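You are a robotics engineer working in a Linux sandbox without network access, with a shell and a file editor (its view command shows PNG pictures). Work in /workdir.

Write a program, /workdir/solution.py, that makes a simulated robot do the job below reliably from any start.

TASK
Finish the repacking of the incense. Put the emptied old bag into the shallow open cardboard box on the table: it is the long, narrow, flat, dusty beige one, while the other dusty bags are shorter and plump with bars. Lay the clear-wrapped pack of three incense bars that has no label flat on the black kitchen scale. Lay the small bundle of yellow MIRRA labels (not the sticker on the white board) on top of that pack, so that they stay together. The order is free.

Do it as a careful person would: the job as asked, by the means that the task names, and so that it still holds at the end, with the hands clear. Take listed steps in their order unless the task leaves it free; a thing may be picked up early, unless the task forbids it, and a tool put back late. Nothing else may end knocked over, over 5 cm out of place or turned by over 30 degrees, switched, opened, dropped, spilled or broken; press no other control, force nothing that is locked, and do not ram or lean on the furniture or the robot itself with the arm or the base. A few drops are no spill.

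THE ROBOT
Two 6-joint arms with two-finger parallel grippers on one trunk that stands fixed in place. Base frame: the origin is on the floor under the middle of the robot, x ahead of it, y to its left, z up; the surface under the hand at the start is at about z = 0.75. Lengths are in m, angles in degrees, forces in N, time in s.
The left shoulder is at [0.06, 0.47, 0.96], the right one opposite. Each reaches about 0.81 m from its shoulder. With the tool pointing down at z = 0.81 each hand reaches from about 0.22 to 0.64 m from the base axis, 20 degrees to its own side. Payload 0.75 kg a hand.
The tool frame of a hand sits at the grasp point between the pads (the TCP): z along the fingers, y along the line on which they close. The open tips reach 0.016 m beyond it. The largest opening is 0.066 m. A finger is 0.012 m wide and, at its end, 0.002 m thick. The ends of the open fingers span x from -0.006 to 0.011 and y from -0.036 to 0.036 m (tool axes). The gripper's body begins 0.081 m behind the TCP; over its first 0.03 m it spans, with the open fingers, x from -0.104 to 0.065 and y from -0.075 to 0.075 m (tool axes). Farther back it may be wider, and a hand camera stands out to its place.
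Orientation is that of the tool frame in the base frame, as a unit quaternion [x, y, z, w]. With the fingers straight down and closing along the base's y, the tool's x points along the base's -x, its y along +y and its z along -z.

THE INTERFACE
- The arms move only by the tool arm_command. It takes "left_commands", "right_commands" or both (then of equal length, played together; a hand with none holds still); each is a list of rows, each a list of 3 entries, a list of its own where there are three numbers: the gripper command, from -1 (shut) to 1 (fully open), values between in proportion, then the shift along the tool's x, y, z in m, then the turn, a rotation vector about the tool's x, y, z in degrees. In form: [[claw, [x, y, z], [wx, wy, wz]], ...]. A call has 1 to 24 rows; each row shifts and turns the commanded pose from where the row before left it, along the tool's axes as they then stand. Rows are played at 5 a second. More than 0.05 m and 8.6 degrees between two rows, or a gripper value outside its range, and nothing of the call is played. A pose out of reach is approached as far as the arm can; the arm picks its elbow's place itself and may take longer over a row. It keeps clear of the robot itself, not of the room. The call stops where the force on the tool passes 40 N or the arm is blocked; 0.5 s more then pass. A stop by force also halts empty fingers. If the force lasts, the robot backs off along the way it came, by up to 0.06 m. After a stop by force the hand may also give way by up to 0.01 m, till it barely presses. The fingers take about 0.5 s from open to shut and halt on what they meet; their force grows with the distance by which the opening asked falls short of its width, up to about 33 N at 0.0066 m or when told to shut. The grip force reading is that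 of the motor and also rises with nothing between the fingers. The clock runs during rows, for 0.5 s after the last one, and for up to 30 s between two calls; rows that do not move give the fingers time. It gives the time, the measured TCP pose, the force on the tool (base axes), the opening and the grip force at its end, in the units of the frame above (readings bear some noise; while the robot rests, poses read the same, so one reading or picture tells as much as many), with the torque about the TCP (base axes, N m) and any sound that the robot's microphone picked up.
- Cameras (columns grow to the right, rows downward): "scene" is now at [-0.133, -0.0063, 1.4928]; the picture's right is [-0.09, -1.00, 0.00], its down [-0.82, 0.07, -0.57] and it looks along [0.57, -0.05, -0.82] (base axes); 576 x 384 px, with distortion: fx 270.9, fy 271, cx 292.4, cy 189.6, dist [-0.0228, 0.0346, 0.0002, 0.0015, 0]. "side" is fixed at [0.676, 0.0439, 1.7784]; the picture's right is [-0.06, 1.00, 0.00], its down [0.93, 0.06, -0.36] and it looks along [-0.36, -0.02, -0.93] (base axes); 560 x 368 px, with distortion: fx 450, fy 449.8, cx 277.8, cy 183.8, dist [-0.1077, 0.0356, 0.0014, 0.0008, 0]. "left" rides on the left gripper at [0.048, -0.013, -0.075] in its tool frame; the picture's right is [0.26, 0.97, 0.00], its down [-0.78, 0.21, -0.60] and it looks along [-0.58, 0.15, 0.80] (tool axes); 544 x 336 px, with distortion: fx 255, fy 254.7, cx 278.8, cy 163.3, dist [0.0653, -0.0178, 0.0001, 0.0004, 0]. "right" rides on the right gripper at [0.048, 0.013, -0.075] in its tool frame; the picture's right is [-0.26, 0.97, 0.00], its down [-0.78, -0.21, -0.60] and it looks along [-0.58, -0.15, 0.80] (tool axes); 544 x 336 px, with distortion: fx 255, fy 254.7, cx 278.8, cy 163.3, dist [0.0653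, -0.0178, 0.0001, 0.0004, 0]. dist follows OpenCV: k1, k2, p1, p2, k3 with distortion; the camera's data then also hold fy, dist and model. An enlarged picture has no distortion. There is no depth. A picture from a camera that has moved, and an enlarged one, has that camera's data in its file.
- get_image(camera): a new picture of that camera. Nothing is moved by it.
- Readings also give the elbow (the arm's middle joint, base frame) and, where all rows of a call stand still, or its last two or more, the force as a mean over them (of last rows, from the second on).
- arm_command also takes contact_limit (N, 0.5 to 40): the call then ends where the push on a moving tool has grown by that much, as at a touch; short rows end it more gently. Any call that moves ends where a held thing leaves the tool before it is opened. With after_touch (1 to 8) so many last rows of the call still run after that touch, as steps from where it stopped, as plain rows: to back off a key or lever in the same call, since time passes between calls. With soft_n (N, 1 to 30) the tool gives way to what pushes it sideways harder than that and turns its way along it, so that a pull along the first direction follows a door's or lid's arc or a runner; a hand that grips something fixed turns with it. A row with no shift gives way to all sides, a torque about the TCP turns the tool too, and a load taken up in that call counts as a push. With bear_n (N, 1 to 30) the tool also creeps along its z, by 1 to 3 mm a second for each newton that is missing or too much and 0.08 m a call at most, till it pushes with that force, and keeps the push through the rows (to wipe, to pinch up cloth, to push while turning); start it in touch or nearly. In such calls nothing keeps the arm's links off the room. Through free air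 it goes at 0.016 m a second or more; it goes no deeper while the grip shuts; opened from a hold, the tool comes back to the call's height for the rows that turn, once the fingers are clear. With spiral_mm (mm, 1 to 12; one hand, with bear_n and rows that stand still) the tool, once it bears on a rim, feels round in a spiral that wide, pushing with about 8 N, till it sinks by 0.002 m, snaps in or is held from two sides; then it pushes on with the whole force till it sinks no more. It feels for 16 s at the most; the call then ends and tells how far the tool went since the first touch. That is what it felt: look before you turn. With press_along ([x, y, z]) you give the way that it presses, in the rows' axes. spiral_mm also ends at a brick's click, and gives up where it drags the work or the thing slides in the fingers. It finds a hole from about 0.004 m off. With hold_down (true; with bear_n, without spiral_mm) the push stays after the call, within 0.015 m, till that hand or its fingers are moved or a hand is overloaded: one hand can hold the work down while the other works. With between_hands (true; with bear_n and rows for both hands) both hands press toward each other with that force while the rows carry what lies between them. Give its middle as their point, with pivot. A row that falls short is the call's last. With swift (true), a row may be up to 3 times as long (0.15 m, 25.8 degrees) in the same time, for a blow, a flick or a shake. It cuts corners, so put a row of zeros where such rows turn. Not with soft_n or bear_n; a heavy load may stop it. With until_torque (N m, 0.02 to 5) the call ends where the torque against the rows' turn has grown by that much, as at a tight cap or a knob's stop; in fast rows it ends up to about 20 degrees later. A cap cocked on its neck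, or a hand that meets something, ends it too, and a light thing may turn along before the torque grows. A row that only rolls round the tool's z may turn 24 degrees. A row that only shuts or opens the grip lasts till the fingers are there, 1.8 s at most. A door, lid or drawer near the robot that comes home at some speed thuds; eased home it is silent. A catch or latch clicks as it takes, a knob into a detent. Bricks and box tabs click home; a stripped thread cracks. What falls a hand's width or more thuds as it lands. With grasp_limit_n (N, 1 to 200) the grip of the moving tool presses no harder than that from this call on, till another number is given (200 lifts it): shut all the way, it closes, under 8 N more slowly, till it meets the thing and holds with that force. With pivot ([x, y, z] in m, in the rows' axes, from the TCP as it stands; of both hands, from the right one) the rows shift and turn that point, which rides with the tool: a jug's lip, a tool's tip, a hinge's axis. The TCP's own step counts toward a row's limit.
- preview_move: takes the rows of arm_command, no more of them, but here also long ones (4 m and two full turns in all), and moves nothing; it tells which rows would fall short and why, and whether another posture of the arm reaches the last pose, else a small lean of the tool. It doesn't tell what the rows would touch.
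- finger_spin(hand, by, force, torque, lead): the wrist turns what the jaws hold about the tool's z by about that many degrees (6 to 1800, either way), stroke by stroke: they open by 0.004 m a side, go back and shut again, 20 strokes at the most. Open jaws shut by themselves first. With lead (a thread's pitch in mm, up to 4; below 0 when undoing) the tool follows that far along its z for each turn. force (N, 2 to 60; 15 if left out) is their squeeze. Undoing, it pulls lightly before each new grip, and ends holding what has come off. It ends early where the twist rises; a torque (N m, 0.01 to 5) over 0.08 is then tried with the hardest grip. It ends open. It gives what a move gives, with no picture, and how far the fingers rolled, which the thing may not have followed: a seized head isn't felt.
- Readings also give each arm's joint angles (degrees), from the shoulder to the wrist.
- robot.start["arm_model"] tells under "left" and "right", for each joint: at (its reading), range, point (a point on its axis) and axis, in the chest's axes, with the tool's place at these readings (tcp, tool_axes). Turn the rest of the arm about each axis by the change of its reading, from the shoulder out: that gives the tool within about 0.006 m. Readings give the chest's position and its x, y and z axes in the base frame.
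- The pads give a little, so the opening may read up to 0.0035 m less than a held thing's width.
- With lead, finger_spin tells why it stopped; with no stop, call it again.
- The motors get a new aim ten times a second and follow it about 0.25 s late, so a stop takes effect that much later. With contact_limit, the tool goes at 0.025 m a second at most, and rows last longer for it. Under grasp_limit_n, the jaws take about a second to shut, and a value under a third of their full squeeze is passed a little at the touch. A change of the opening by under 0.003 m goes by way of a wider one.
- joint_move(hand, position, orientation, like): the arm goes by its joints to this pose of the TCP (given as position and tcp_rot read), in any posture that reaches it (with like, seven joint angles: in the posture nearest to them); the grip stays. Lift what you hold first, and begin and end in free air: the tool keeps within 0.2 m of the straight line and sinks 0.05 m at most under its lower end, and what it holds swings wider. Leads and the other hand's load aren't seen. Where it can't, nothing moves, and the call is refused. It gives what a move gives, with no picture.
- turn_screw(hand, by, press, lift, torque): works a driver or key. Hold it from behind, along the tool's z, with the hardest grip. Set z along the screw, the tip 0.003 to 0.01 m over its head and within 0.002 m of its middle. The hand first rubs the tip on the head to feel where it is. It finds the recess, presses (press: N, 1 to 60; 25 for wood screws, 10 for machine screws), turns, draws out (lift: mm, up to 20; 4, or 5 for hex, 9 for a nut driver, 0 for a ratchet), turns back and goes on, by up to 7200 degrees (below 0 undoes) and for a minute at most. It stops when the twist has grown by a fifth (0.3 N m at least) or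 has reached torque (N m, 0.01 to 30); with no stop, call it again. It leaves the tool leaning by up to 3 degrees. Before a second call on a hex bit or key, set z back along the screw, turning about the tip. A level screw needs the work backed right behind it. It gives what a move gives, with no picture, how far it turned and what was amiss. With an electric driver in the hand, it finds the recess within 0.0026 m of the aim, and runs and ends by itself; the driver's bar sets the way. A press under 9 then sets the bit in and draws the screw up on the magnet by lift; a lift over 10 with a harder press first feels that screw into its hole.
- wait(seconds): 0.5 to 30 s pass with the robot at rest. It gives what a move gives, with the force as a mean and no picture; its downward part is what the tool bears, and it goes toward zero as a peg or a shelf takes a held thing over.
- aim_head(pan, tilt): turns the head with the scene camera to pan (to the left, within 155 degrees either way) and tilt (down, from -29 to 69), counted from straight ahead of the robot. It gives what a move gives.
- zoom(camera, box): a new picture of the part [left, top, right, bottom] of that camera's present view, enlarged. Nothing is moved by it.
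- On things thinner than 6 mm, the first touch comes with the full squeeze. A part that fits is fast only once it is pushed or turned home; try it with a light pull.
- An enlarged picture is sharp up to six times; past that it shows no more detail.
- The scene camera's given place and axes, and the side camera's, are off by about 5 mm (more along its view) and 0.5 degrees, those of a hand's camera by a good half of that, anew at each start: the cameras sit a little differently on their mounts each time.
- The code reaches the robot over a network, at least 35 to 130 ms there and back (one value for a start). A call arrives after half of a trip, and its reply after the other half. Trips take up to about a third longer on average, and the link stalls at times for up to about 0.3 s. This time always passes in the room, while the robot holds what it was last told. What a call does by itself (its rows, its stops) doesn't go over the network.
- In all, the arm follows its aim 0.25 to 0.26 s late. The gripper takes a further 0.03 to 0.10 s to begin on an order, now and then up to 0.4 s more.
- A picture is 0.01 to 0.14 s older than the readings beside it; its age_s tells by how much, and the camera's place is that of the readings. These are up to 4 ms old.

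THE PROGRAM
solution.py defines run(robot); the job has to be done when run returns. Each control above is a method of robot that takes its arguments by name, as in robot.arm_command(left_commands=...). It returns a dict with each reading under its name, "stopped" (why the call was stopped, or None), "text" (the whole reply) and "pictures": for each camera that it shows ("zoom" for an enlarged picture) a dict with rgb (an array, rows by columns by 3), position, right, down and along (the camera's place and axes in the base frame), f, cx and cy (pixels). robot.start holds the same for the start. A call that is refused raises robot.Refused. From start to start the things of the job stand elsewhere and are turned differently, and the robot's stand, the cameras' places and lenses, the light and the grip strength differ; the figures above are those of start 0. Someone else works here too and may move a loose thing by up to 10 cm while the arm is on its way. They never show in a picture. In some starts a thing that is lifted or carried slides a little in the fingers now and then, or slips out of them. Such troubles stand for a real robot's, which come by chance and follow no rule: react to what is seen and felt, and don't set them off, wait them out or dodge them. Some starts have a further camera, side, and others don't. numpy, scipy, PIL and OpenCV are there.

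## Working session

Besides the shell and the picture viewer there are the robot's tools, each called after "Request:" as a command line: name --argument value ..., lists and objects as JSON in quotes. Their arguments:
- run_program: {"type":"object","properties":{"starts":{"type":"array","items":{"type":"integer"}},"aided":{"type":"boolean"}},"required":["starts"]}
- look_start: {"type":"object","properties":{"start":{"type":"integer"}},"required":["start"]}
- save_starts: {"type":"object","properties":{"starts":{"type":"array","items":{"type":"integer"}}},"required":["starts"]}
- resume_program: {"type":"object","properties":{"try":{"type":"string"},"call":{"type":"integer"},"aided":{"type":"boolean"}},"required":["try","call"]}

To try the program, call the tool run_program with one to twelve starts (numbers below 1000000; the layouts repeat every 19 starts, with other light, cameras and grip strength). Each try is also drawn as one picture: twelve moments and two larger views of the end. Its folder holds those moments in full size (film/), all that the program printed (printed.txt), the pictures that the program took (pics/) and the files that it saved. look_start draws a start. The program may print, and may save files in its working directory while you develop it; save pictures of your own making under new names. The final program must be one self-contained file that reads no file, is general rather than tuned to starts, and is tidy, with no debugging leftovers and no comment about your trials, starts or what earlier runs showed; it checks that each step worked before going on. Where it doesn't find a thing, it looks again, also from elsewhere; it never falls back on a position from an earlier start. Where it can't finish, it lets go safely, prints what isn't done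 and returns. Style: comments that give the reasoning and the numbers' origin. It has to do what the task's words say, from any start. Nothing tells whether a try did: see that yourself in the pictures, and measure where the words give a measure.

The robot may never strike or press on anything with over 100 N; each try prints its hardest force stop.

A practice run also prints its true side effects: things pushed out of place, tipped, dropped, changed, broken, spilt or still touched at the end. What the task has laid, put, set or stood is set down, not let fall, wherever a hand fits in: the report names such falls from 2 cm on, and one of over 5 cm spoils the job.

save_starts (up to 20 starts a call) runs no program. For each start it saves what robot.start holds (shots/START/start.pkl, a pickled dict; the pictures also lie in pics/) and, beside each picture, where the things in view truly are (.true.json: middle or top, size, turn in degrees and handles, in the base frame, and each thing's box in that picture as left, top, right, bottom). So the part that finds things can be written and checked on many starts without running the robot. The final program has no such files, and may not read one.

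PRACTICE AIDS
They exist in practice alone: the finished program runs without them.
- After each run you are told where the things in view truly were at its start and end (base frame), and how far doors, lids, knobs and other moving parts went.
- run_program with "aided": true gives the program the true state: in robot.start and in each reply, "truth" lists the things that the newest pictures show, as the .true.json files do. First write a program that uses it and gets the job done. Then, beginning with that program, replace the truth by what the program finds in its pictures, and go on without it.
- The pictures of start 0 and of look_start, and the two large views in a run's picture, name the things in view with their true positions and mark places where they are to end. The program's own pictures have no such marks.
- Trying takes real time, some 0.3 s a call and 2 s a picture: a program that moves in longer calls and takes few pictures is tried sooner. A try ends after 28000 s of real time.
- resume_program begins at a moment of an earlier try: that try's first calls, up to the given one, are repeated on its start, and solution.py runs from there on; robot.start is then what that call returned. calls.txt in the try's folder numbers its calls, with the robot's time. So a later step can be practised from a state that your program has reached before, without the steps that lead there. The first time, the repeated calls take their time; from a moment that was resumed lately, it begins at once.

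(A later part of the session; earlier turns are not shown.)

Request:
run_program --starts '[110,111,129,130,148,149]' --aided true

```text
start 110: the program ran to its end; ended at 83 s after 60 calls; force stops 5, the hardest at 40 N; side effects: none; picture: runs/039_start110/film.png
truly, at the start (base frame, m): empty dusty bag middle [0.554, 0.117, 0.756]; order box top [0.456, 0.272, 0.756], turned -92.0 degrees; unlabelled incense pack middle [0.454, -0.057, 0.756], turned -38.0 degrees; kitchen scale pan top [0.518, -0.25, 0.768], turned -90.0 degrees; bundle of mirra labels middle [0.638, -0.105, 0.755], turned -2.0 degrees; open order box middle [0.456, 0.272, 0.787], turned -92.0 degrees; kitchen scale tare button middle [0.414, -0.305, 0.769], slid to -0.0 (shut 0.0, open 0.002); label slip middle [0.529, 0.115, 0.751], its own corners [[0.505, 0.124, 0.751], [0.506, 0.103, 0.751], [0.554, 0.107, 0.751], [0.552, 0.128, 0.751]], 100% lying open; kitchen scale middle [0.5, -0.25, 0.759], turned -90.0 degrees; packing tape roll middle [0.437, -0.421, 0.774], turned -90.0 degrees; sealed bundle of cellophane bags middle [0.454, 0.471, 0.752], its own corners [[0.344, 0.568, 0.753], [0.311, 0.506, 0.753], [0.564, 0.375, 0.752], [0.597, 0.437, 0.753]], 100% lying open; new cellophane bag middle [0.449, 0.477, 0.755]; crumpled empty bag middle [0.509, 0.532, 0.757]; pino incense bar middle [0.74, 0.105, 0.756], turned -82.0 degrees
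truly, at the end (base frame, m): empty dusty bag middle [0.552, 0.119, 0.759]; order box top [0.448, 0.289, 0.757], turned -87.0 degrees; unlabelled incense pack middle [0.454, -0.057, 0.756], turned -38.0 degrees; kitchen scale pan top [0.518, -0.25, 0.768], turned -90.0 degrees; bundle of mirra labels middle [0.638, -0.105, 0.755], turned -2.0 degrees; packing tape roll middle [0.437, -0.421, 0.774], turned -90.0 degrees; new cellophane bag middle [0.446, 0.482, 0.755]; sealed bundle of cellophane bags middle [0.454, 0.471, 0.752], its own corners [[0.344, 0.568, 0.753], [0.311, 0.506, 0.753], [0.564, 0.375, 0.752], [0.597, 0.437, 0.753]], 100% lying open; kitchen scale tare button middle [0.414, -0.305, 0.769], slid to -0.0 (shut 0.0, open 0.002); crumpled empty bag middle [0.448, 0.603, 0.762]; open order box middle [0.448, 0.288, 0.788], turned -87.0 degrees; crumpled empty bag middle [0.507, 0.532, 0.757]; new cellophane bag middle [0.488, -0.625, 0.75]; kitchen scale middle [0.5, -0.25, 0.759], turned -90.0 degrees; mobile phone middle [0.575, -0.515, 0.754], turned -82.0 degrees
truly, parts that move: kitchen scale tare button slides from 0 (shut) to 2 (open) mm: -0 at the start, -0 to -0 on the way, -0 at the end
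Trouble in putting the empty bag into the box: stopped in row 4 (left hand): the force on the tool passed its limit at 40 N (the readings are from after the stop); the commanded pose is now the measured one
Trouble in drawing the arms back: stopped in row 6 (left hand): the force on the tool passed its limit at 40 N (the readings are from after the stop); the commanded pose is now the measured one
Trouble in putting the empty bag into the box: stopped in row 3 (left hand): the held thing left the tool; the commanded pose is now the measured one
Trouble in drawing the arms back: stopped in row 6 (left hand): the force on the tool passed its limit at 40 N (the readings are from after the stop); the commanded pose is now the measured one
Trouble in drawing the arms back: stopped in row 3 (left hand): the force on the tool passed its limit at 40 N (the readings are from after the stop); the commanded pose is now the measured one
Not done: putting the empty bag into the box.

start 111: the program ran to its end; ended at 89 s after 70 calls; force stops 2, the hardest at 40 N; side effects: bag pino bar1 was pushed out of place; bag pino bar2 was pushed out of place; bag pino was pushed out of place; picture: runs/039_start111/film.png
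truly, at the start (base frame, m): empty dusty bag middle [0.554, 0.067, 0.756]; order box top [0.468, 0.226, 0.756], turned -89.0 degrees; unlabelled incense pack middle [0.438, -0.093, 0.756], turned -106.0 degrees; kitchen scale pan top [0.518, -0.3, 0.768], turned -90.0 degrees; bundle of mirra labels middle [0.63, -0.118, 0.755], turned -166.0 degrees; open order box middle [0.468, 0.226, 0.787], turned -89.0 degrees; label slip middle [0.529, 0.065, 0.751], its own corners [[0.505, 0.074, 0.751], [0.506, 0.053, 0.751], [0.554, 0.057, 0.751], [0.552, 0.078, 0.751]], 100% lying open; kitchen scale tare button middle [0.414, -0.355, 0.769], slid to -0.0 (shut 0.0, open 0.002); kitchen scale middle [0.5, -0.3, 0.759], turned -90.0 degrees; sealed bundle of cellophane bags middle [0.454, 0.421, 0.752], its own corners [[0.344, 0.518, 0.753], [0.311, 0.456, 0.753], [0.564, 0.325, 0.752], [0.597, 0.387, 0.753]], 100% lying open; new cellophane bag middle [0.449, 0.427, 0.755]
truly, at the end (base frame, m): empty dusty bag middle [0.495, 0.224, 0.794]; order box top [0.449, 0.26, 0.757], turned -92.0 degrees; unlabelled incense pack middle [0.438, -0.093, 0.756], turned -106.0 degrees; kitchen scale pan top [0.518, -0.3, 0.768], turned -90.0 degrees; bundle of mirra labels middle [0.63, -0.118, 0.755], turned -166.0 degrees; packing tape roll middle [0.437, -0.471, 0.774], turned -90.0 degrees; kitchen scale tare button middle [0.414, -0.355, 0.769], slid to -0.0 (shut 0.0, open 0.002); new cellophane bag middle [0.444, 0.438, 0.755]; sealed bundle of cellophane bags middle [0.452, 0.427, 0.752], its own corners [[0.338, 0.519, 0.753], [0.309, 0.455, 0.753], [0.565, 0.335, 0.752], [0.596, 0.398, 0.753]], 100% lying open; crumpled empty bag middle [0.448, 0.553, 0.762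]; crumpled empty bag middle [0.506, 0.483, 0.756]; open order box middle [0.449, 0.259, 0.788], turned -92.0 degrees; kitchen scale middle [0.5, -0.3, 0.759], turned -90.0 degrees; label slip middle [0.443, 0.205, 0.766], its own corners [[0.423, 0.19, 0.757], [0.436, 0.181, 0.771], [0.46, 0.219, 0.768], [0.455, 0.225, 0.757]], 76% lying open; new cellophane bag middle [0.488, -0.675, 0.75]; mobile phone middle [0.575, -0.565, 0.754], turned -82.0 degrees
truly, parts that move: kitchen scale tare button slides from 0 (shut) to 2 (open) mm: -0 at the start, -0 to -0 on the way, -0 at the end
Trouble in putting the empty bag into the box: stopped in row 2 (left hand): the force on the tool passed its limit at 40 N (the readings are from after the stop); the commanded pose is now the measured one
Trouble in putting the empty bag into the box: the fingers closed to 0.0000, which is not the thing's width
All three steps are done.

start 129: the program ran to its end; ended at 42 s after 36 calls; force stops 0; side effects: none; picture: runs/039_start129/film.png
truly, at the start (base frame, m): empty dusty bag middle [0.554, 0.117, 0.756]; order box top [0.456, 0.272, 0.756], turned -92.0 degrees; unlabelled incense pack middle [0.454, -0.057, 0.756], turned -38.0 degrees; kitchen scale pan top [0.518, -0.25, 0.768], turned -90.0 degrees; bundle of mirra labels middle [0.638, -0.105, 0.755], turned -2.0 degrees; open order box middle [0.456, 0.272, 0.787], turned -92.0 degrees; tape strip middle [0.3, 0.136, 0.75], turned -96.0 degrees; label slip middle [0.529, 0.115, 0.751], its own corners [[0.505, 0.124, 0.751], [0.506, 0.103, 0.751], [0.554, 0.107, 0.751], [0.552, 0.128, 0.751]], 100% lying open; sealed bundle of cellophane bags middle [0.454, 0.471, 0.752],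 its own corners [[0.344, 0.568, 0.753], [0.311, 0.506, 0.753], [0.564, 0.375, 0.752], [0.597, 0.437, 0.753]], 100% lying open; kitchen scale tare button middle [0.414, -0.305, 0.769], slid to -0.0 (shut 0.0, open 0.002); new cellophane bag middle [0.449, 0.477, 0.755]; kitchen scale middle [0.5, -0.25, 0.759], turned -90.0 degrees; pino incense bar middle [0.74, 0.105, 0.756], turned -82.0 degrees; crumpled empty bag middle [0.509, 0.532, 0.757]
truly, at the end (base frame, m): empty dusty bag middle [0.387, 0.316, 0.792]; order box top [0.452, 0.278, 0.756], turned -90.0 degrees; unlabelled incense pack middle [0.454, -0.057, 0.756], turned -38.0 degrees; kitchen scale pan top [0.518, -0.25, 0.768], turned -90.0 degrees; bundle of mirra labels middle [0.638, -0.105, 0.755], turned -2.0 degrees; label slip middle [0.338, 0.307, 0.779], its own corners [[0.327, 0.316, 0.758], [0.329, 0.295, 0.757], [0.348, 0.297, 0.801], [0.346, 0.318, 0.802]], 51% lying open; packing tape roll middle [0.437, -0.421, 0.774], turned -90.0 degrees; new cellophane bag middle [0.449, 0.477, 0.755]; sealed bundle of cellophane bags middle [0.454, 0.471, 0.752], its own corners [[0.344, 0.568, 0.753], [0.311, 0.506, 0.753], [0.564, 0.375, 0.752], [0.597, 0.437, 0.753]], 100% lying open; kitchen scale tare button middle [0.414, -0.305, 0.769], slid to -0.0 (shut 0.0, open 0.002); crumpled empty bag middle [0.448, 0.603, 0.762]; open order box middle [0.452, 0.277, 0.787], turned -90.0 degrees; crumpled empty bag middle [0.509, 0.532, 0.757]; pino incense bar middle [0.512, 0.262, 0.778], turned -40.0 degrees; dusty pino bag middle [0.512, 0.256, 0.78]; new cellophane bag middle [0.488, -0.625, 0.75]
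truly, parts that move: kitchen scale tare button slides from 0 (shut) to 2 (open) mm: -0 at the start, -0 to -0 on the way, -0 at the end
All three steps are done.

start 130: the program ran to its end; ended at 53 s after 36 calls; force stops 1, the hardest at 40 N; side effects: none; picture: runs/039_start130/film.png
truly, at the start (base frame, m): empty dusty bag middle [0.554, 0.067, 0.756]; order box top [0.468, 0.226, 0.756], turned -89.0 degrees; unlabelled incense pack middle [0.438, -0.093, 0.756], turned -106.0 degrees; kitchen scale pan top [0.518, -0.3, 0.768], turned -90.0 degrees; bundle of mirra labels middle [0.63, -0.118, 0.755], turned -166.0 degrees; tape strip middle [0.3, 0.086, 0.75], turned -96.0 degrees; kitchen scale tare button middle [0.414, -0.355, 0.769], slid to -0.0 (shut 0.0, open 0.002); open order box middle [0.468, 0.226, 0.787], turned -89.0 degrees; kitchen scale middle [0.5, -0.3, 0.759], turned -90.0 degrees; label slip middle [0.529, 0.065, 0.751], its own corners [[0.505, 0.074, 0.751], [0.506, 0.053, 0.751], [0.554, 0.057, 0.751], [0.552, 0.078, 0.751]], 100% lying open; packing tape roll middle [0.437, -0.471, 0.774], turned -90.0 degrees; sealed bundle of cellophane bags middle [0.454, 0.421, 0.752], its own corners [[0.344, 0.518, 0.753], [0.311, 0.456, 0.753], [0.564, 0.325, 0.752], [0.597, 0.387, 0.753]], 100% lying open; new cellophane bag middle [0.449, 0.427, 0.755]
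truly, at the end (base frame, m): empty dusty bag middle [0.398, 0.27, 0.785]; order box top [0.457, 0.234, 0.756], turned -87.0 degrees; unlabelled incense pack middle [0.438, -0.093, 0.756], turned -106.0 degrees; kitchen scale pan top [0.518, -0.3, 0.768], turned -90.0 degrees; bundle of mirra labels middle [0.63, -0.118, 0.755], turned -166.0 degrees; packing tape roll middle [0.437, -0.471, 0.774], turned -90.0 degrees; label slip middle [0.346, 0.285, 0.782], its own corners [[0.345, 0.296, 0.759], [0.344, 0.275, 0.758], [0.346, 0.273, 0.806], [0.347, 0.294, 0.807]], 10% lying open; kitchen scale tare button middle [0.414, -0.355, 0.769], slid to -0.0 (shut 0.0, open 0.002); new cellophane bag middle [0.449, 0.43, 0.755]; sealed bundle of cellophane bags middle [0.454, 0.421, 0.752], its own corners [[0.344, 0.518, 0.753], [0.311, 0.456, 0.753], [0.564, 0.325, 0.752], [0.596, 0.387, 0.753]], 100% lying open; crumpled empty bag middle [0.448, 0.553, 0.762]; crumpled empty bag middle [0.509, 0.482, 0.756]; kitchen scale middle [0.5, -0.3, 0.759], turned -90.0 degrees; open order box middle [0.457, 0.234, 0.787], turned -87.0 degrees; dusty pino bag middle [0.542, 0.237, 0.809]; pino incense bar middle [0.544, 0.242, 0.807], turned 72.0 degrees
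truly, parts that move: kitchen scale tare button slides from 0 (shut) to 2 (open) mm: -0 at the start, -0 to -0 on the way, -0 at the end
All three steps are done.

start 148: the program ran to its end; ended at 43 s after 36 calls; force stops 0; side effects: none; picture: runs/039_start148/film.png
truly, at the start (base frame, m): empty dusty bag middle [0.554, 0.116, 0.756]; order box top [0.456, 0.272, 0.756], turned -92.0 degrees; unlabelled incense pack middle [0.454, -0.057, 0.756], turned -38.0 degrees; kitchen scale pan top [0.518, -0.25, 0.768], turned -90.0 degrees; bundle of mirra labels middle [0.638, -0.105, 0.755], turned -2.0 degrees; open order box middle [0.456, 0.272, 0.787], turned -92.0 degrees; kitchen scale tare button middle [0.414, -0.305, 0.769], slid to -0.0 (shut 0.0, open 0.002); label slip middle [0.529, 0.115, 0.751], its own corners [[0.505, 0.124, 0.751], [0.506, 0.103, 0.751], [0.554, 0.107, 0.751], [0.552, 0.127, 0.751]], 100% lying open; kitchen scale middle [0.5, -0.25, 0.759], turned -90.0 degrees; packing tape roll middle [0.437, -0.421, 0.774], turned -90.0 degrees
truly, at the end (base frame, m): empty dusty bag middle [0.393, 0.307, 0.779]; order box top [0.451, 0.28, 0.756], turned -90.0 degrees; unlabelled incense pack middle [0.454, -0.057, 0.756], turned -38.0 degrees; kitchen scale pan top [0.518, -0.25, 0.768], turned -90.0 degrees; bundle of mirra labels middle [0.638, -0.105, 0.755], turned -2.0 degrees; packing tape roll middle [0.437, -0.421, 0.774], turned -90.0 degrees; label slip middle [0.351, 0.336, 0.764], its own corners [[0.326, 0.346, 0.762], [0.327, 0.325, 0.761], [0.375, 0.326, 0.766], [0.374, 0.347, 0.768]], 100% lying open; new cellophane bag middle [0.449, 0.477, 0.755]; sealed bundle of cellophane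 bags middle [0.454, 0.471, 0.752], its own corners [[0.344, 0.568, 0.753], [0.312, 0.506, 0.753], [0.564, 0.375, 0.752], [0.597, 0.437, 0.753]], 100% lying open; kitchen scale tare button middle [0.414, -0.305, 0.769], slid to -0.0 (shut 0.0, open 0.002); crumpled empty bag middle [0.448, 0.602, 0.762]; open order box middle [0.451, 0.28, 0.787], turned -90.0 degrees; crumpled empty bag middle [0.509, 0.532, 0.757]; dusty pino bag middle [0.527, 0.259, 0.798]; pino incense bar middle [0.547, 0.252, 0.809], turned 72.0 degrees; new cellophane bag middle [0.488, -0.625, 0.75]
truly, parts that move: kitchen scale tare button slides from 0 (shut) to 2 (open) mm: -0 at the start, -0 to -0 on the way, -0 at the end
All three steps are done.

start 149: the program ran to its end; ended at 44 s after 35 calls; force stops 0; side effects: none; picture: runs/039_start149/film.png
truly, at the start (base frame, m): empty dusty bag middle [0.554, 0.067, 0.756]; order box top [0.468, 0.226, 0.756], turned -89.0 degrees; unlabelled incense pack middle [0.438, -0.093, 0.756], turned -106.0 degrees; kitchen scale pan top [0.518, -0.3, 0.768], turned -90.0 degrees; bundle of mirra labels middle [0.63, -0.118, 0.755], turned -166.0 degrees; tape strip middle [0.3, 0.086, 0.75], turned -96.0 degrees; open order box middle [0.468, 0.226, 0.787], turned -89.0 degrees; kitchen scale tare button middle [0.414, -0.355, 0.769], slid to -0.0 (shut 0.0, open 0.002); kitchen scale middle [0.5, -0.3, 0.759], turned -90.0 degrees; label slip middle [0.529, 0.065, 0.751], its own corners [[0.505, 0.074, 0.751], [0.506, 0.053, 0.751], [0.554, 0.057, 0.751], [0.552, 0.078, 0.751]], 100% lying open; packing tape roll middle [0.437, -0.471, 0.774], turned -90.0 degrees; sealed bundle of cellophane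 bags middle [0.454, 0.421, 0.752], its own corners [[0.344, 0.518, 0.753], [0.311, 0.456, 0.753], [0.564, 0.325, 0.752], [0.597, 0.387, 0.753]], 100% lying open; new cellophane bag middle [0.449, 0.427, 0.755]
truly, at the end (base frame, m): empty dusty bag middle [0.45, 0.326, 0.813]; order box top [0.375, 0.256, 0.756], turned -77.0 degrees; unlabelled incense pack middle [0.438, -0.093, 0.756], turned -106.0 degrees; kitchen scale pan top [0.518, -0.3, 0.768], turned -90.0 degrees; bundle of mirra labels middle [0.63, -0.118, 0.755], turned -166.0 degrees; packing tape roll middle [0.437, -0.471, 0.774], turned -90.0 degrees; label slip middle [0.365, 0.298, 0.781], its own corners [[0.341, 0.299, 0.77], [0.355, 0.286, 0.761], [0.389, 0.299, 0.791], [0.376, 0.312, 0.8]], 76% lying open; kitchen scale tare button middle [0.414, -0.355, 0.769], slid to -0.0 (shut 0.0, open 0.002); new cellophane bag middle [0.449, 0.436, 0.755]; sealed bundle of cellophane bags middle [0.454, 0.421, 0.752], its own corners [[0.344, 0.518, 0.753], [0.311, 0.456, 0.753], [0.564, 0.325, 0.753], [0.597, 0.387, 0.753]], 100% lying open; crumpled empty bag middle [0.448, 0.553, 0.762]; open order box middle [0.374, 0.256, 0.787], turned -77.0 degrees; crumpled empty bag middle [0.508, 0.483, 0.756]; kitchen scale middle [0.5, -0.3, 0.759], turned -90.0 degrees; new cellophane bag middle [0.488, -0.675, 0.75]; mobile phone middle [0.575, -0.565, 0.754], turned -82.0 degrees
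truly, parts that move: kitchen scale tare button slides from 0 (shut) to 2 (open) mm: -0 at the start, -0 to -0 on the way, -0 at the end
All three steps are done.
```

```bash
cd /workdir; for n in 110 111 130 149; do echo == $n; grep -v "^r " runs/039_start$n/log.txt | cut -c1-170 | awk 'NR>8' | head -48; done
```

```text
== 110
   sight empty bag [0.5411 0.1205] 9 0.750 0.35 0.34 0.34
l t=10.7 p=[0.58   0.1241 0.7671] err=[-1.8 -1.8  7.2] h=8 a=21 F=[-15.7, 12.3, 6.7] gap=0.0538 
l t=11.6 p=[0.5813 0.1227 0.7666] err=[-0.5 -3.2 11.7] h=8 a=21 F=[-23.0, 16.9, 11.5] gap=0.0531 
l t=12.4 p=[0.5821 0.1219 0.7666] err=[ 0.3 -4.  16.7] h=8 a=21 F=[-25.0, 18.3, 15.8] gap=0.0528 
   borne at -2.3
l t=13.5 p=[0.5809 0.1235 0.7669] err=[-0.9 -2.4 -4.7] h=8 a=21 F=[-7.4, 4.5, -1.0] gap=0.0545 
l t=14.4 p=[0.5805 0.1239 0.7669] err=[-1.3 -2.  -8.7] h=8 a=21 F=[13.9, -12.7, -2.9] gap=0.0544 
l t=15.2 p=[0.5796 0.1246 0.7669] err=[ -2.2  -1.3 -12.7] h=8 a=21 F=[20.5, -16.9, -6.0] gap=0.0544 
l t=16.1 p=[0.5785 0.1256 0.7673] err=[ -3.3  -0.3 -16.3] h=8 a=21 F=[14.8, -13.0, -6.6] gap=0.0542 
l t=16.9 p=[0.5771 0.1268 0.7674] err=[ -4.7   0.9 -20.2] h=8 a=21 F=[9.5, -8.5, -7.9] gap=0.0542 
l t=17.8 p=[0.5758 0.1279 0.7681] err=[ -6.    2.  -23.5] h=8 a=21 F=[15.1, -13.3, -9.4] gap=0.0542 
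l t=20.1 p=[0.5783 0.1261 0.7673] err=[-3.5  0.2 -6.8] h=8 a=21 F=[-8.3, 4.3, 0.1] gap=0.0057 
l t=21.6 p=[0.5781 0.1259 0.7672] err=[-3.7  0.  -6.9] h=8 a=21 F=[13.6, -11.8, 0.4] gap=0.0017 
l t=23.4 p=[0.5737 0.1249 0.7712] err=[-13.5   6.7 -87.8] h=8 a=23 F=[10.8, -8.6, 0.9] gap=0.0017 stopped in row 6 (left hand): the force on the tool passed its limit at 
l t=24.6 p=[0.5719 0.1243 0.7722] err=[-15.3   6.1 -86.8] h=8 a=23 F=[6.0, -5.3, 1.1] gap=0.0017 stopped in row 4 (left hand): the force on the tool passed its limit at 4
PRINT Trouble in putting the empty bag into the box: stopped in row 4 (left hand): the force on the tool passed its limit at 40 N (the readings are from after the stop); 
l t=25.5 p=[0.5737 0.1245 0.7676] err=[1.8 0.2 0.4] h=8 a=19 F=[10.1, -8.8, 1.1] gap=0.0017 
l t=26.4 p=[0.5738 0.1246 0.7666] err=[1.9 0.3 4.4] h=8 a=19 F=[11.3, -9.6, 5.7] gap=0.0017 
l t=27.2 p=[0.5752 0.1242 0.767 ] err=[ 3.3 -0.1  9.8] h=8 a=19 F=[-5.6, 5.5, 6.5] gap=0.0017 
l t=28.1 p=[0.5758 0.1238 0.7669] err=[ 3.9 -0.5 14.7] h=8 a=19 F=[-5.8, 4.1, 11.6] gap=0.0017 
   borne at -1.8
l t=30.8 p=[0.5664 0.1306 0.7688] err=[ -5.5   6.3 -44.1] h=8 a=19 F=[19.6, -13.6, -22.6] gap=0.0178 
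l t=32.5 p=[0.5612 0.1331 0.7762] err=[ 261.2 -316.9 -303.8] h=0 a=0 F=[14.3, -11.9, 1.9] gap=0.0178 stopped in row 6 (left hand): the force on the tool passed its limit 
PRINT Trouble in drawing the arms back: stopped in row 6 (left hand): the force on the tool passed its limit at 40 N (the readings are from after the stop); the commanded
   see box n=3 [0.4559 0.278 ] 3 0.750 0.50
   stretch 0.006
   see empty bag n=3 [0.5562 0.108 ] 1 0.750 0.29
l t=48.4 p=[0.5495 0.1063 0.8748] err=[-5.3 -1.7  5.9] h=1 a=21 F=[-18.6, 15.5, -0.2] gap=0.0661 
   sight empty bag [0.5311 0.1096] 13 0.750 0.19 0.18 0.19
l t=49.7 p=[0.5813 0.1201 0.8069] err=[-3.4 -1.8  8. ] h=13 a=21 F=[-21.7, 17.5, 2.2] gap=0.0539 
   sight empty bag [0.5311 0.1113] 12 0.750 0.20 0.16 0.19
l t=51.4 p=[0.5872 0.1221 0.7698] err=[-0.9 -2.4  9.9] h=13 a=21 F=[-5.7, 3.3, 5.1] gap=0.0539 
l t=52.2 p=[0.5874 0.1224 0.7664] err=[-0.7 -2.1 11.5] h=13 a=21 F=[-11.8, 7.5, 8.3] gap=0.0543 
l t=53.1 p=[0.5878 0.1221 0.7664] err=[-0.3 -2.4 16.5] h=13 a=21 F=[-13.1, 7.4, 12.1] gap=0.0546 
   borne at -2.5
l t=54.1 p=[0.5857 0.1244 0.7667] err=[-2.4 -0.1 -4.7] h=13 a=21 F=[-14.8, 11.8, -0.6] gap=0.0541 
l t=55.0 p=[0.5853 0.1248 0.7668] err=[-2.8  0.3 -8.6] h=13 a=21 F=[-1.1, 0.2, -2.9] gap=0.0541 
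l t=55.8 p=[0.5848 0.1255 0.7669] err=[ -3.3   1.  -12.5] h=13 a=21 F=[5.0, -5.1, -5.5] gap=0.0542 
l t=56.7 p=[0.584  0.1264 0.7671] err=[ -4.1   1.9 -16.3] h=13 a=21 F=[5.2, -4.9, -6.7] gap=0.0542 
l t=57.5 p=[0.5826 0.1273 0.7672] err=[ -5.5   2.8 -20.2] h=13 a=21 F=[2.2, -1.6, -7.7] gap=0.0542 
l t=58.4 p=[0.582  0.1283 0.7678] err=[ -6.1   3.8 -23.6] h=13 a=21 F=[3.2, -3.3, -9.3] gap=0.0539 
l t=62.7 p=[0.5865 0.1243 0.7709] err=[-1.6 -0.2 -2.9] h=13 a=21 F=[3.2, -0.8, 0.3] gap=0.0043 stopped in row 3 (left hand): the held thing left the tool; the commanded p
PRINT Trouble in putting the empty bag into the box: stopped in row 3 (left hand): the held thing left the tool; the commanded pose is now the measured one
l t=64.5 p=[0.5836 0.1259 0.7721] err=[ 283.6 -324.1 -307.9] h=0 a=0 F=[6.7, -5.8, 1.8] gap=0.0043 stopped in row 6 (left hand): the force on the tool passed its limit at
PRINT Trouble in drawing the arms back: stopped in row 6 (left hand): the force on the tool passed its limit at 40 N (the readings are from after the stop); the commanded
l t=65.7 p=[0.5821 0.1261 0.7725] err=[ 282.1 -323.9 -307.5] h=0 a=0 F=[-24.0, 18.7, 1.1] gap=0.0392 stopped in row 3 (left hand): the force on the tool passed its limit 
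PRINT Trouble in drawing the arms back: stopped in row 3 (left hand): the force on the tool passed its limit at 40 N (the readings are from after the stop); the commanded
   see box n=3 [0.4559 0.278 ] 3 0.750 0.49
== 111
   sight empty bag [0.5722 0.0608] 6 0.750 0.32 0.34 0.28
l t=10.7 p=[0.5641 0.0556 0.7713] err=[-1.  -4.  10.9] h=6 a=30 F=[-21.6, 18.6, 12.4] gap=0.0543 
l t=11.6 p=[0.565  0.0546 0.7717] err=[-0.1 -5.  16.3] h=6 a=30 F=[-20.9, 18.9, 14.8] gap=0.0545 
   borne at 2.3
l t=12.6 p=[0.5647 0.055  0.7716] err=[-0.4 -4.6 -5.1] h=6 a=30 F=[17.3, -18.2, -3.9] gap=0.0534 
l t=13.5 p=[0.5634 0.0567 0.7716] err=[-1.7 -2.9 -9.1] h=6 a=30 F=[0.3, 0.7, -3.2] gap=0.0542 
l t=14.4 p=[0.5627 0.0571 0.7715] err=[ -2.4  -2.5 -13.2] h=6 a=30 F=[18.8, -21.7, -7.0] gap=0.0542 
l t=15.2 p=[0.5619 0.0582 0.7717] err=[ -3.2  -1.4 -17. ] h=6 a=30 F=[18.7, -20.4, -7.7] gap=0.0541 
l t=16.1 p=[0.561  0.0592 0.7716] err=[ -4.1  -0.4 -21.1] h=6 a=30 F=[19.1, -21.3, -8.0] gap=0.054 
l t=16.9 p=[0.5607 0.06   0.7746] err=[ -4.4   0.4 -22.1] h=6 a=30 F=[21.5, -22.8, -9.4] gap=0.054 
l t=18.8 p=[0.5619 0.0582 0.7738] err=[-3.2 -1.4 -6.8] h=6 a=30 F=[6.3, -6.9, -1.3] gap=0.0043 
l t=20.2 p=[0.5622 0.058  0.7738] err=[-2.9 -1.6 -6.8] h=6 a=30 F=[10.3, -12.4, 0.1] gap=0.0015 
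l t=22.1 p=[0.5873 0.0663 0.8346] err=[ -5.2  -0.4 -24.7] h=6 a=40 F=[24.1, -26.4, -5.3] gap=0.0015 
l t=23.9 p=[0.609  0.0887 0.9018] err=[ -3.   -0.6 -27.6] h=-9 a=36 F=[4.4, -5.6, -6.6] gap=0.0015 
l t=25.9 p=[0.6028 0.1576 0.909 ] err=[ -2.6  -3.1 -20.4] h=-29 a=30 F=[23.5, -14.3, 0.2] gap=0.0015 
l t=27.6 p=[0.5168 0.1852 0.9166] err=[  1.2   0.3 -12.8] h=-34 a=37 F=[15.1, -9.0, -2.7] gap=0.0015 
l t=29.2 p=[0.4749 0.2053 0.896 ] err=[10.8 -7.1 -3.4] h=-24 a=37 F=[-9.0, 5.5, -2.1] gap=0.0015 stopped in row 4 (left hand): the force on the tool passed its limit at 4
l t=30.4 p=[0.4732 0.2101 0.8924] err=[ 9.1 -2.3 -7. ] h=-24 a=37 F=[-7.7, 5.5, -2.9] gap=0.0015 stopped in row 2 (left hand): the force on the tool passed its limit at 4
PRINT Trouble in putting the empty bag into the box: stopped in row 2 (left hand): the force on the tool passed its limit at 40 N (the readings are from after the stop); 
l t=31.5 p=[0.4766 0.2083 0.89  ] err=[ 3.4 -1.8  9.6] h=-25 a=35 F=[2.0, -1.6, 6.7] gap=0.0015 
l t=32.5 p=[0.4771 0.2075 0.8778] err=[ 3.9 -2.6  9.4] h=-25 a=35 F=[1.1, -2.7, 6.5] gap=0.0015 
l t=33.6 p=[0.4766 0.2079 0.8653] err=[ 3.4 -2.2  8.9] h=-25 a=35 F=[1.9, -1.9, 5.6] gap=0.0015 
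l t=34.6 p=[0.4772 0.2076 0.8541] err=[ 4.  -2.5  9.7] h=-25 a=35 F=[1.9, -2.6, 6.8] gap=0.0015 
l t=35.7 p=[0.4774 0.2077 0.8419] err=[ 4.2 -2.4  9.5] h=-25 a=35 F=[0.8, -2.1, 5.5] gap=0.0015 
l t=36.7 p=[0.4779 0.2077 0.8297] err=[ 4.7 -2.4  9.3] h=-25 a=35 F=[0.2, -2.4, 5.5] gap=0.0015 
l t=37.8 p=[0.4782 0.2077 0.8175] err=[ 5.  -2.4  9.1] h=-25 a=35 F=[-0.2, -1.2, 3.9] gap=0.0015 
l t=38.9 p=[0.4783 0.2073 0.8052] err=[ 5.1 -2.8  8.8] h=-25 a=35 F=[-1.7, -1.0, 4.0] gap=0.0015 
l t=39.8 p=[0.4785 0.2076 0.8002] err=[ 5.3 -2.5  8.8] h=-25 a=35 F=[-1.6, 0.5, 3.6] gap=0.0015 
l t=40.6 p=[0.4783 0.2076 0.7951] err=[ 5.1 -2.5  8.7] h=-25 a=35 F=[-1.6, 0.4, 3.5] gap=0.0015 
l t=41.7 p=[0.4783 0.2074 0.7892] err=[ 5.1 -2.7  7.8] h=-25 a=35 F=[-2.3, 1.5, 5.3] gap=0.0015 
l t=42.7 p=[0.4783 0.2071 0.785 ] err=[ 5.1 -3.   8.6] h=-25 a=35 F=[-2.2, 0.8, 4.0] gap=0.0015 
l t=43.5 p=[0.4775 0.2073 0.7797] err=[ 4.3 -2.8  8.3] h=-25 a=35 F=[-3.6, 3.1, 5.4] gap=0.0015 
l t=44.5 p=[0.4772 0.207  0.7754] err=[ 4.  -3.1  9. ] h=-25 a=35 F=[-7.3, 3.9, 8.8] gap=0.0015 
l t=45.4 p=[0.4778 0.2062 0.7735] err=[ 4.6 -3.9 12.1] h=-25 a=35 F=[-8.4, 6.9, 12.9] gap=0.0015 
l t=46.2 p=[0.4797 0.2043 0.7729] err=[ 6.5 -5.8 16.5] h=-25 a=35 F=[-9.3, 7.9, 15.2] gap=0.0015 
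   borne at 3.5
l t=48.7 p=[0.4719 0.2082 0.8084] err=[ -1.3  -1.9 -10.5] h=-25 a=35 F=[7.9, -5.1, -9.3] gap=0.0179 
   see box n=3 [0.4561 0.218 ] 2 0.750 0.51
   stretch 0.18
   see empty bag n=3 None 0.10
   see empty bag n=1 None 0.10
   see empty bag n=1 [0.4525 0.2962] 71 0.750 0.24
l t=69.0 p=[0.4593 0.3071 0.8779] err=[ 1.7 -4.  10. ] h=71 a=12 F=[2.1, -1.9, 5.6] gap=0.0658 
   sight empty bag None 0.00 0.00 0.00
l t=70.3 p=[0.4668 0.3221 0.8072] err=[ 3.6 -6.4  9.3] h=71 a=12 F=[2.8, -1.5, 5.5] gap=0.0551 
   sight empty bag None 0.00 0.00 0.00
l t=72.2 p=[0.4668 0.3268 0.7748] err=[ 7.2 -6.7 15.9] h=71 a=12 F=[-11.4, 4.0, 17.7] gap=0.0546 
l t=73.0 p=[0.467  0.3268 0.774 ] err=[ 7.4 -6.7 20.1] h=71 a=12 F=[-14.5, 4.2, 24.4] gap=0.0545 
== 130
   sight empty bag [0.5758 0.0647] 8 0.750 0.30 0.32 0.26
l t=9.9 p=[0.577  0.0631 0.7716] err=[-1.4 -2.8 11.3] h=7 a=29 F=[-13.1, 9.3, 11.6] gap=0.0544 
l t=11.0 p=[0.578  0.0614 0.7718] err=[-0.4 -4.5 16.5] h=7 a=29 F=[-0.6, 0.0, 0.3] gap=0.0541 stopped in row 1 (left hand): the force on the tool passed its limit at 40 N
l t=12.6 p=[0.5761 0.0628 0.7717] err=[-0.1 -2.1 11.4] h=7 a=30 F=[-20.0, 18.8, 7.9] gap=0.0541 
l t=13.4 p=[0.5767 0.0617 0.7718] err=[ 0.5 -3.2 16.5] h=7 a=30 F=[-22.9, 19.9, 12.8] gap=0.0545 
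   borne at 2.5
l t=14.5 p=[0.5762 0.0623 0.7716] err=[ 0.  -2.6 -5.2] h=7 a=30 F=[17.6, -18.3, -5.2] gap=0.0537 
l t=15.3 p=[0.575  0.0638 0.7715] err=[-1.2 -1.1 -9.3] h=7 a=30 F=[14.6, -15.3, -5.9] gap=0.054 
l t=16.2 p=[0.5742 0.0646 0.7713] err=[ -2.   -0.3 -13.5] h=7 a=30 F=[18.2, -17.8, -6.1] gap=0.054 
l t=17.0 p=[0.573  0.0662 0.7717] err=[ -3.2   1.3 -17.1] h=7 a=30 F=[7.9, -9.2, -7.9] gap=0.054 
l t=17.7 p=[0.5724 0.0667 0.7729] err=[ -3.8   1.8 -19.9] h=7 a=30 F=[12.6, -13.4, -9.6] gap=0.054 
l t=20.0 p=[0.574  0.0659 0.7721] err=[-2.2  1.  -6.8] h=7 a=30 F=[-1.2, 1.7, -0.2] gap=0.0052 
l t=21.5 p=[0.574  0.0656 0.7744] err=[-2.2  0.7 -4.5] h=7 a=30 F=[3.9, -5.0, -1.5] gap=0.0018 
l t=24.2 p=[0.6001 0.073  0.8405] err=[ -0.8   3.9 -18.7] h=7 a=43 F=[22.9, -23.5, -4.8] gap=0.0018 
l t=26.4 p=[0.6183 0.0916 0.9058] err=[ -2.9   0.3 -23.6] h=-8 a=38 F=[3.1, -3.2, -7.2] gap=0.0018 
l t=29.1 p=[0.617  0.162  0.9131] err=[  0.1  -0.9 -16.2] h=-28 a=30 F=[22.9, -13.5, -2.6] gap=0.0018 
l t=31.3 p=[0.5292 0.1907 0.9204] err=[ 1.6  1.3 -9. ] h=-33 a=37 F=[15.8, -8.7, -2.2] gap=0.0018 
l t=33.1 p=[0.4781 0.2188 0.8939] err=[ 1.2  0.6 -5.5] h=-23 a=37 F=[11.6, -7.0, -5.2] gap=0.0018 
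l t=35.7 p=[0.4287 0.245  0.8587] err=[ 2.4 -0.6 -0.7] h=-3 a=37 F=[10.2, -6.6, -4.6] gap=0.0018 
l t=40.0 p=[0.3927 0.2765 0.805 ] err=[ 1.  -2.5  6.4] h=27 a=18 F=[-10.4, 7.2, 2.0] gap=0.0018 
l t=44.0 p=[0.3891 0.2804 0.9018] err=[-2.6  1.4 -6.8] h=27 a=18 F=[-0.5, -1.4, -9.9] gap=0.0295 
   see box n=3 [0.4569 0.2387] 3 0.750 0.35
   stretch 0.253
PRINT All three steps are done.
== 149
   sight empty bag [0.5842 0.0623] 7 0.750 0.31 0.34 0.26
l t=11.0 p=[0.5749 0.0599 0.7721] err=[ 0.4 -4.1 11.7] h=7 a=31 F=[-5.0, 4.4, 9.2] gap=0.0541 
l t=11.9 p=[0.575  0.0596 0.772 ] err=[ 0.5 -4.4 16.6] h=7 a=31 F=[-19.4, 16.6, 14.6] gap=0.0547 
   borne at 2.6
l t=13.0 p=[0.5744 0.0604 0.7719] err=[-0.1 -3.6 -5.1] h=7 a=31 F=[0.3, -0.3, -1.0] gap=0.0539 
l t=13.8 p=[0.5737 0.0611 0.7715] err=[-0.8 -2.9 -9.5] h=7 a=31 F=[4.2, -3.3, -3.1] gap=0.0541 
l t=14.7 p=[0.5724 0.0625 0.7718] err=[ -2.1  -1.5 -13.2] h=7 a=31 F=[-6.6, 4.7, -2.5] gap=0.0544 
l t=15.5 p=[0.5721 0.0628 0.7718] err=[ -2.4  -1.2 -17.2] h=7 a=31 F=[17.4, -18.0, -7.2] gap=0.054 
l t=16.3 p=[0.5709 0.0643 0.7719] err=[ -3.6   0.3 -21.1] h=7 a=31 F=[7.4, -8.4, -8.5] gap=0.054 
l t=17.2 p=[0.5708 0.0641 0.7732] err=[ -3.7   0.1 -23.8] h=7 a=31 F=[21.6, -23.2, -9.3] gap=0.054 
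l t=18.8 p=[0.5748 0.0617 0.7758] err=[ 0.3 -2.3 -3.4] h=7 a=31 F=[7.8, -7.5, 0.2] gap=0.0056 
l t=20.2 p=[0.5748 0.0618 0.7758] err=[ 0.3 -2.2 -3.4] h=7 a=31 F=[-5.9, 6.0, 2.6] gap=0.0021 
l t=22.3 p=[0.6001 0.0715 0.8337] err=[ -2.2   2.9 -25.5] h=7 a=44 F=[11.7, -12.3, -6.6] gap=0.0021 
l t=24.0 p=[0.6207 0.0908 0.9001] err=[ -1.5  -0.6 -29.3] h=-8 a=38 F=[0.5, 0.1, -7.9] gap=0.0021 
l t=26.1 p=[0.6151 0.1612 0.9081] err=[ -0.7  -1.7 -21.3] h=-28 a=31 F=[19.8, -12.3, -1.8] gap=0.0021 
l t=27.8 p=[0.5276 0.1875 0.9146] err=[  1.4   0.6 -14.8] h=-33 a=37 F=[15.7, -9.2, -2.3] gap=0.0021 
l t=29.2 p=[0.474  0.214  0.8891] err=[ -0.8  -0.4 -10.3] h=-23 a=37 F=[14.3, -8.9, -3.6] gap=0.0021 
l t=31.1 p=[0.4242 0.238  0.8557] err=[ 0.8 -2.5 -3.7] h=-3 a=37 F=[9.7, -6.9, -5.3] gap=0.0021 
l t=33.9 p=[0.3891 0.2702 0.8042] err=[ 1.2 -2.7  5.6] h=27 a=18 F=[-9.0, 6.7, 1.8] gap=0.0021 
l t=36.6 p=[0.3844 0.2735 0.9006] err=[-3.5  0.6 -8. ] h=27 a=18 F=[-0.4, -0.2, -8.0] gap=0.0297 
   see box n=3 [0.375  0.2515] 12 0.750 0.60
   stretch 0.221
PRINT All three steps are done.
```

```bash
cd /workdir/dev; python ends.py 039 3 520; ls /workdir/dev/*.png /workdir/*.png 2>/dev/null; cat show.py
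```

```text
110 O1 t 65.7 pack -64,193,-12 lab 75,174,-1 | mid (27,-71,9) top 26 (-113,-89,2) (-109,-43,1) (171,-43,0) (175,-83,15) pino None str 0.008
111 O1 t 80.9 pack -80,207,-12 lab 191,-28,-1 | mid (75,69,44) top 102 (-22,51,80) (-6,75,76) (143,-2,37) (162,21,15) pino None str 0.209
129 O1 t 35.4 pack -64,193,-12 lab 75,174,-1 | mid (188,141,42) top 75 (91,127,46) (101,110,25) (244,107,7) (249,148,8) pino (63,81,30) str 0.271
130 O1 t 44.0 pack -80,207,-12 lab 191,-28,-1 | mid (180,142,35) top 69 (80,112,35) (105,86,43) (241,170,45) (244,142,45) pino (37,101,59) str 0.253
148 O1 t 36.2 pack -64,193,-12 lab 75,174,-1 | mid (181,129,29) top 55 (84,95,17) (102,65,41) (247,134,9) (249,177,13) pino (46,81,48) str 0.256
149 O1 t 36.6 pack -80,207,-12 lab 191,-28,-1 | mid (33,154,63) top 98 (-74,132,44) (-74,134,38) (135,133,20) (154,164,30) pino None str 0.221
/workdir/dev/m0.png
/workdir/dev/m18.png
/workdir/dev/m9.png
/workdir/dev/s1.png
/workdir/dev/s2.png
/workdir/dev/sheet.png
import sys,pickle,cv2,numpy as np
def grid(ims,cols,out='/workdir/dev/sheet.png'):
    h=max(i.shape[0] for i in ims);w=max(i.shape[1] for i in ims);cs=[]
    for i in ims:
        c=np.zeros((h,w,3),np.uint8);c[:i.shape[0],:i.shape[1]]=i;cs.append(c)
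    while len(cs)%cols:cs.append(cs[0]*0)
    cv2.imwrite(out,np.vstack([np.hstack(cs[i:i+cols]) for i in range(0,len(cs),cols)])[:,:,::-1])
def lab(im,t):
    im=np.ascontiguousarray(im);cv2.putText(im,t,(3,13),0,0.45,(255,255,0),1);return im
if __name__=='__main__':
    cols,w=int(sys.argv[1]),int(sys.argv[2]);tags=sys.argv[3].split(',');ims=[]
    for n in sys.argv[4:]:
        for r in pickle.load(open(f'/workdir/data/{n}.pkl','rb')):
            if r['tag'] in tags:
                im=r['pic']['rgb'];k=w/im.shape[1];ims.append(lab(cv2.resize(im,None,fx=k,fy=k,interpolation=cv2.INTER_AREA),n+' '+r['tag']))
    grid(ims,cols)
```

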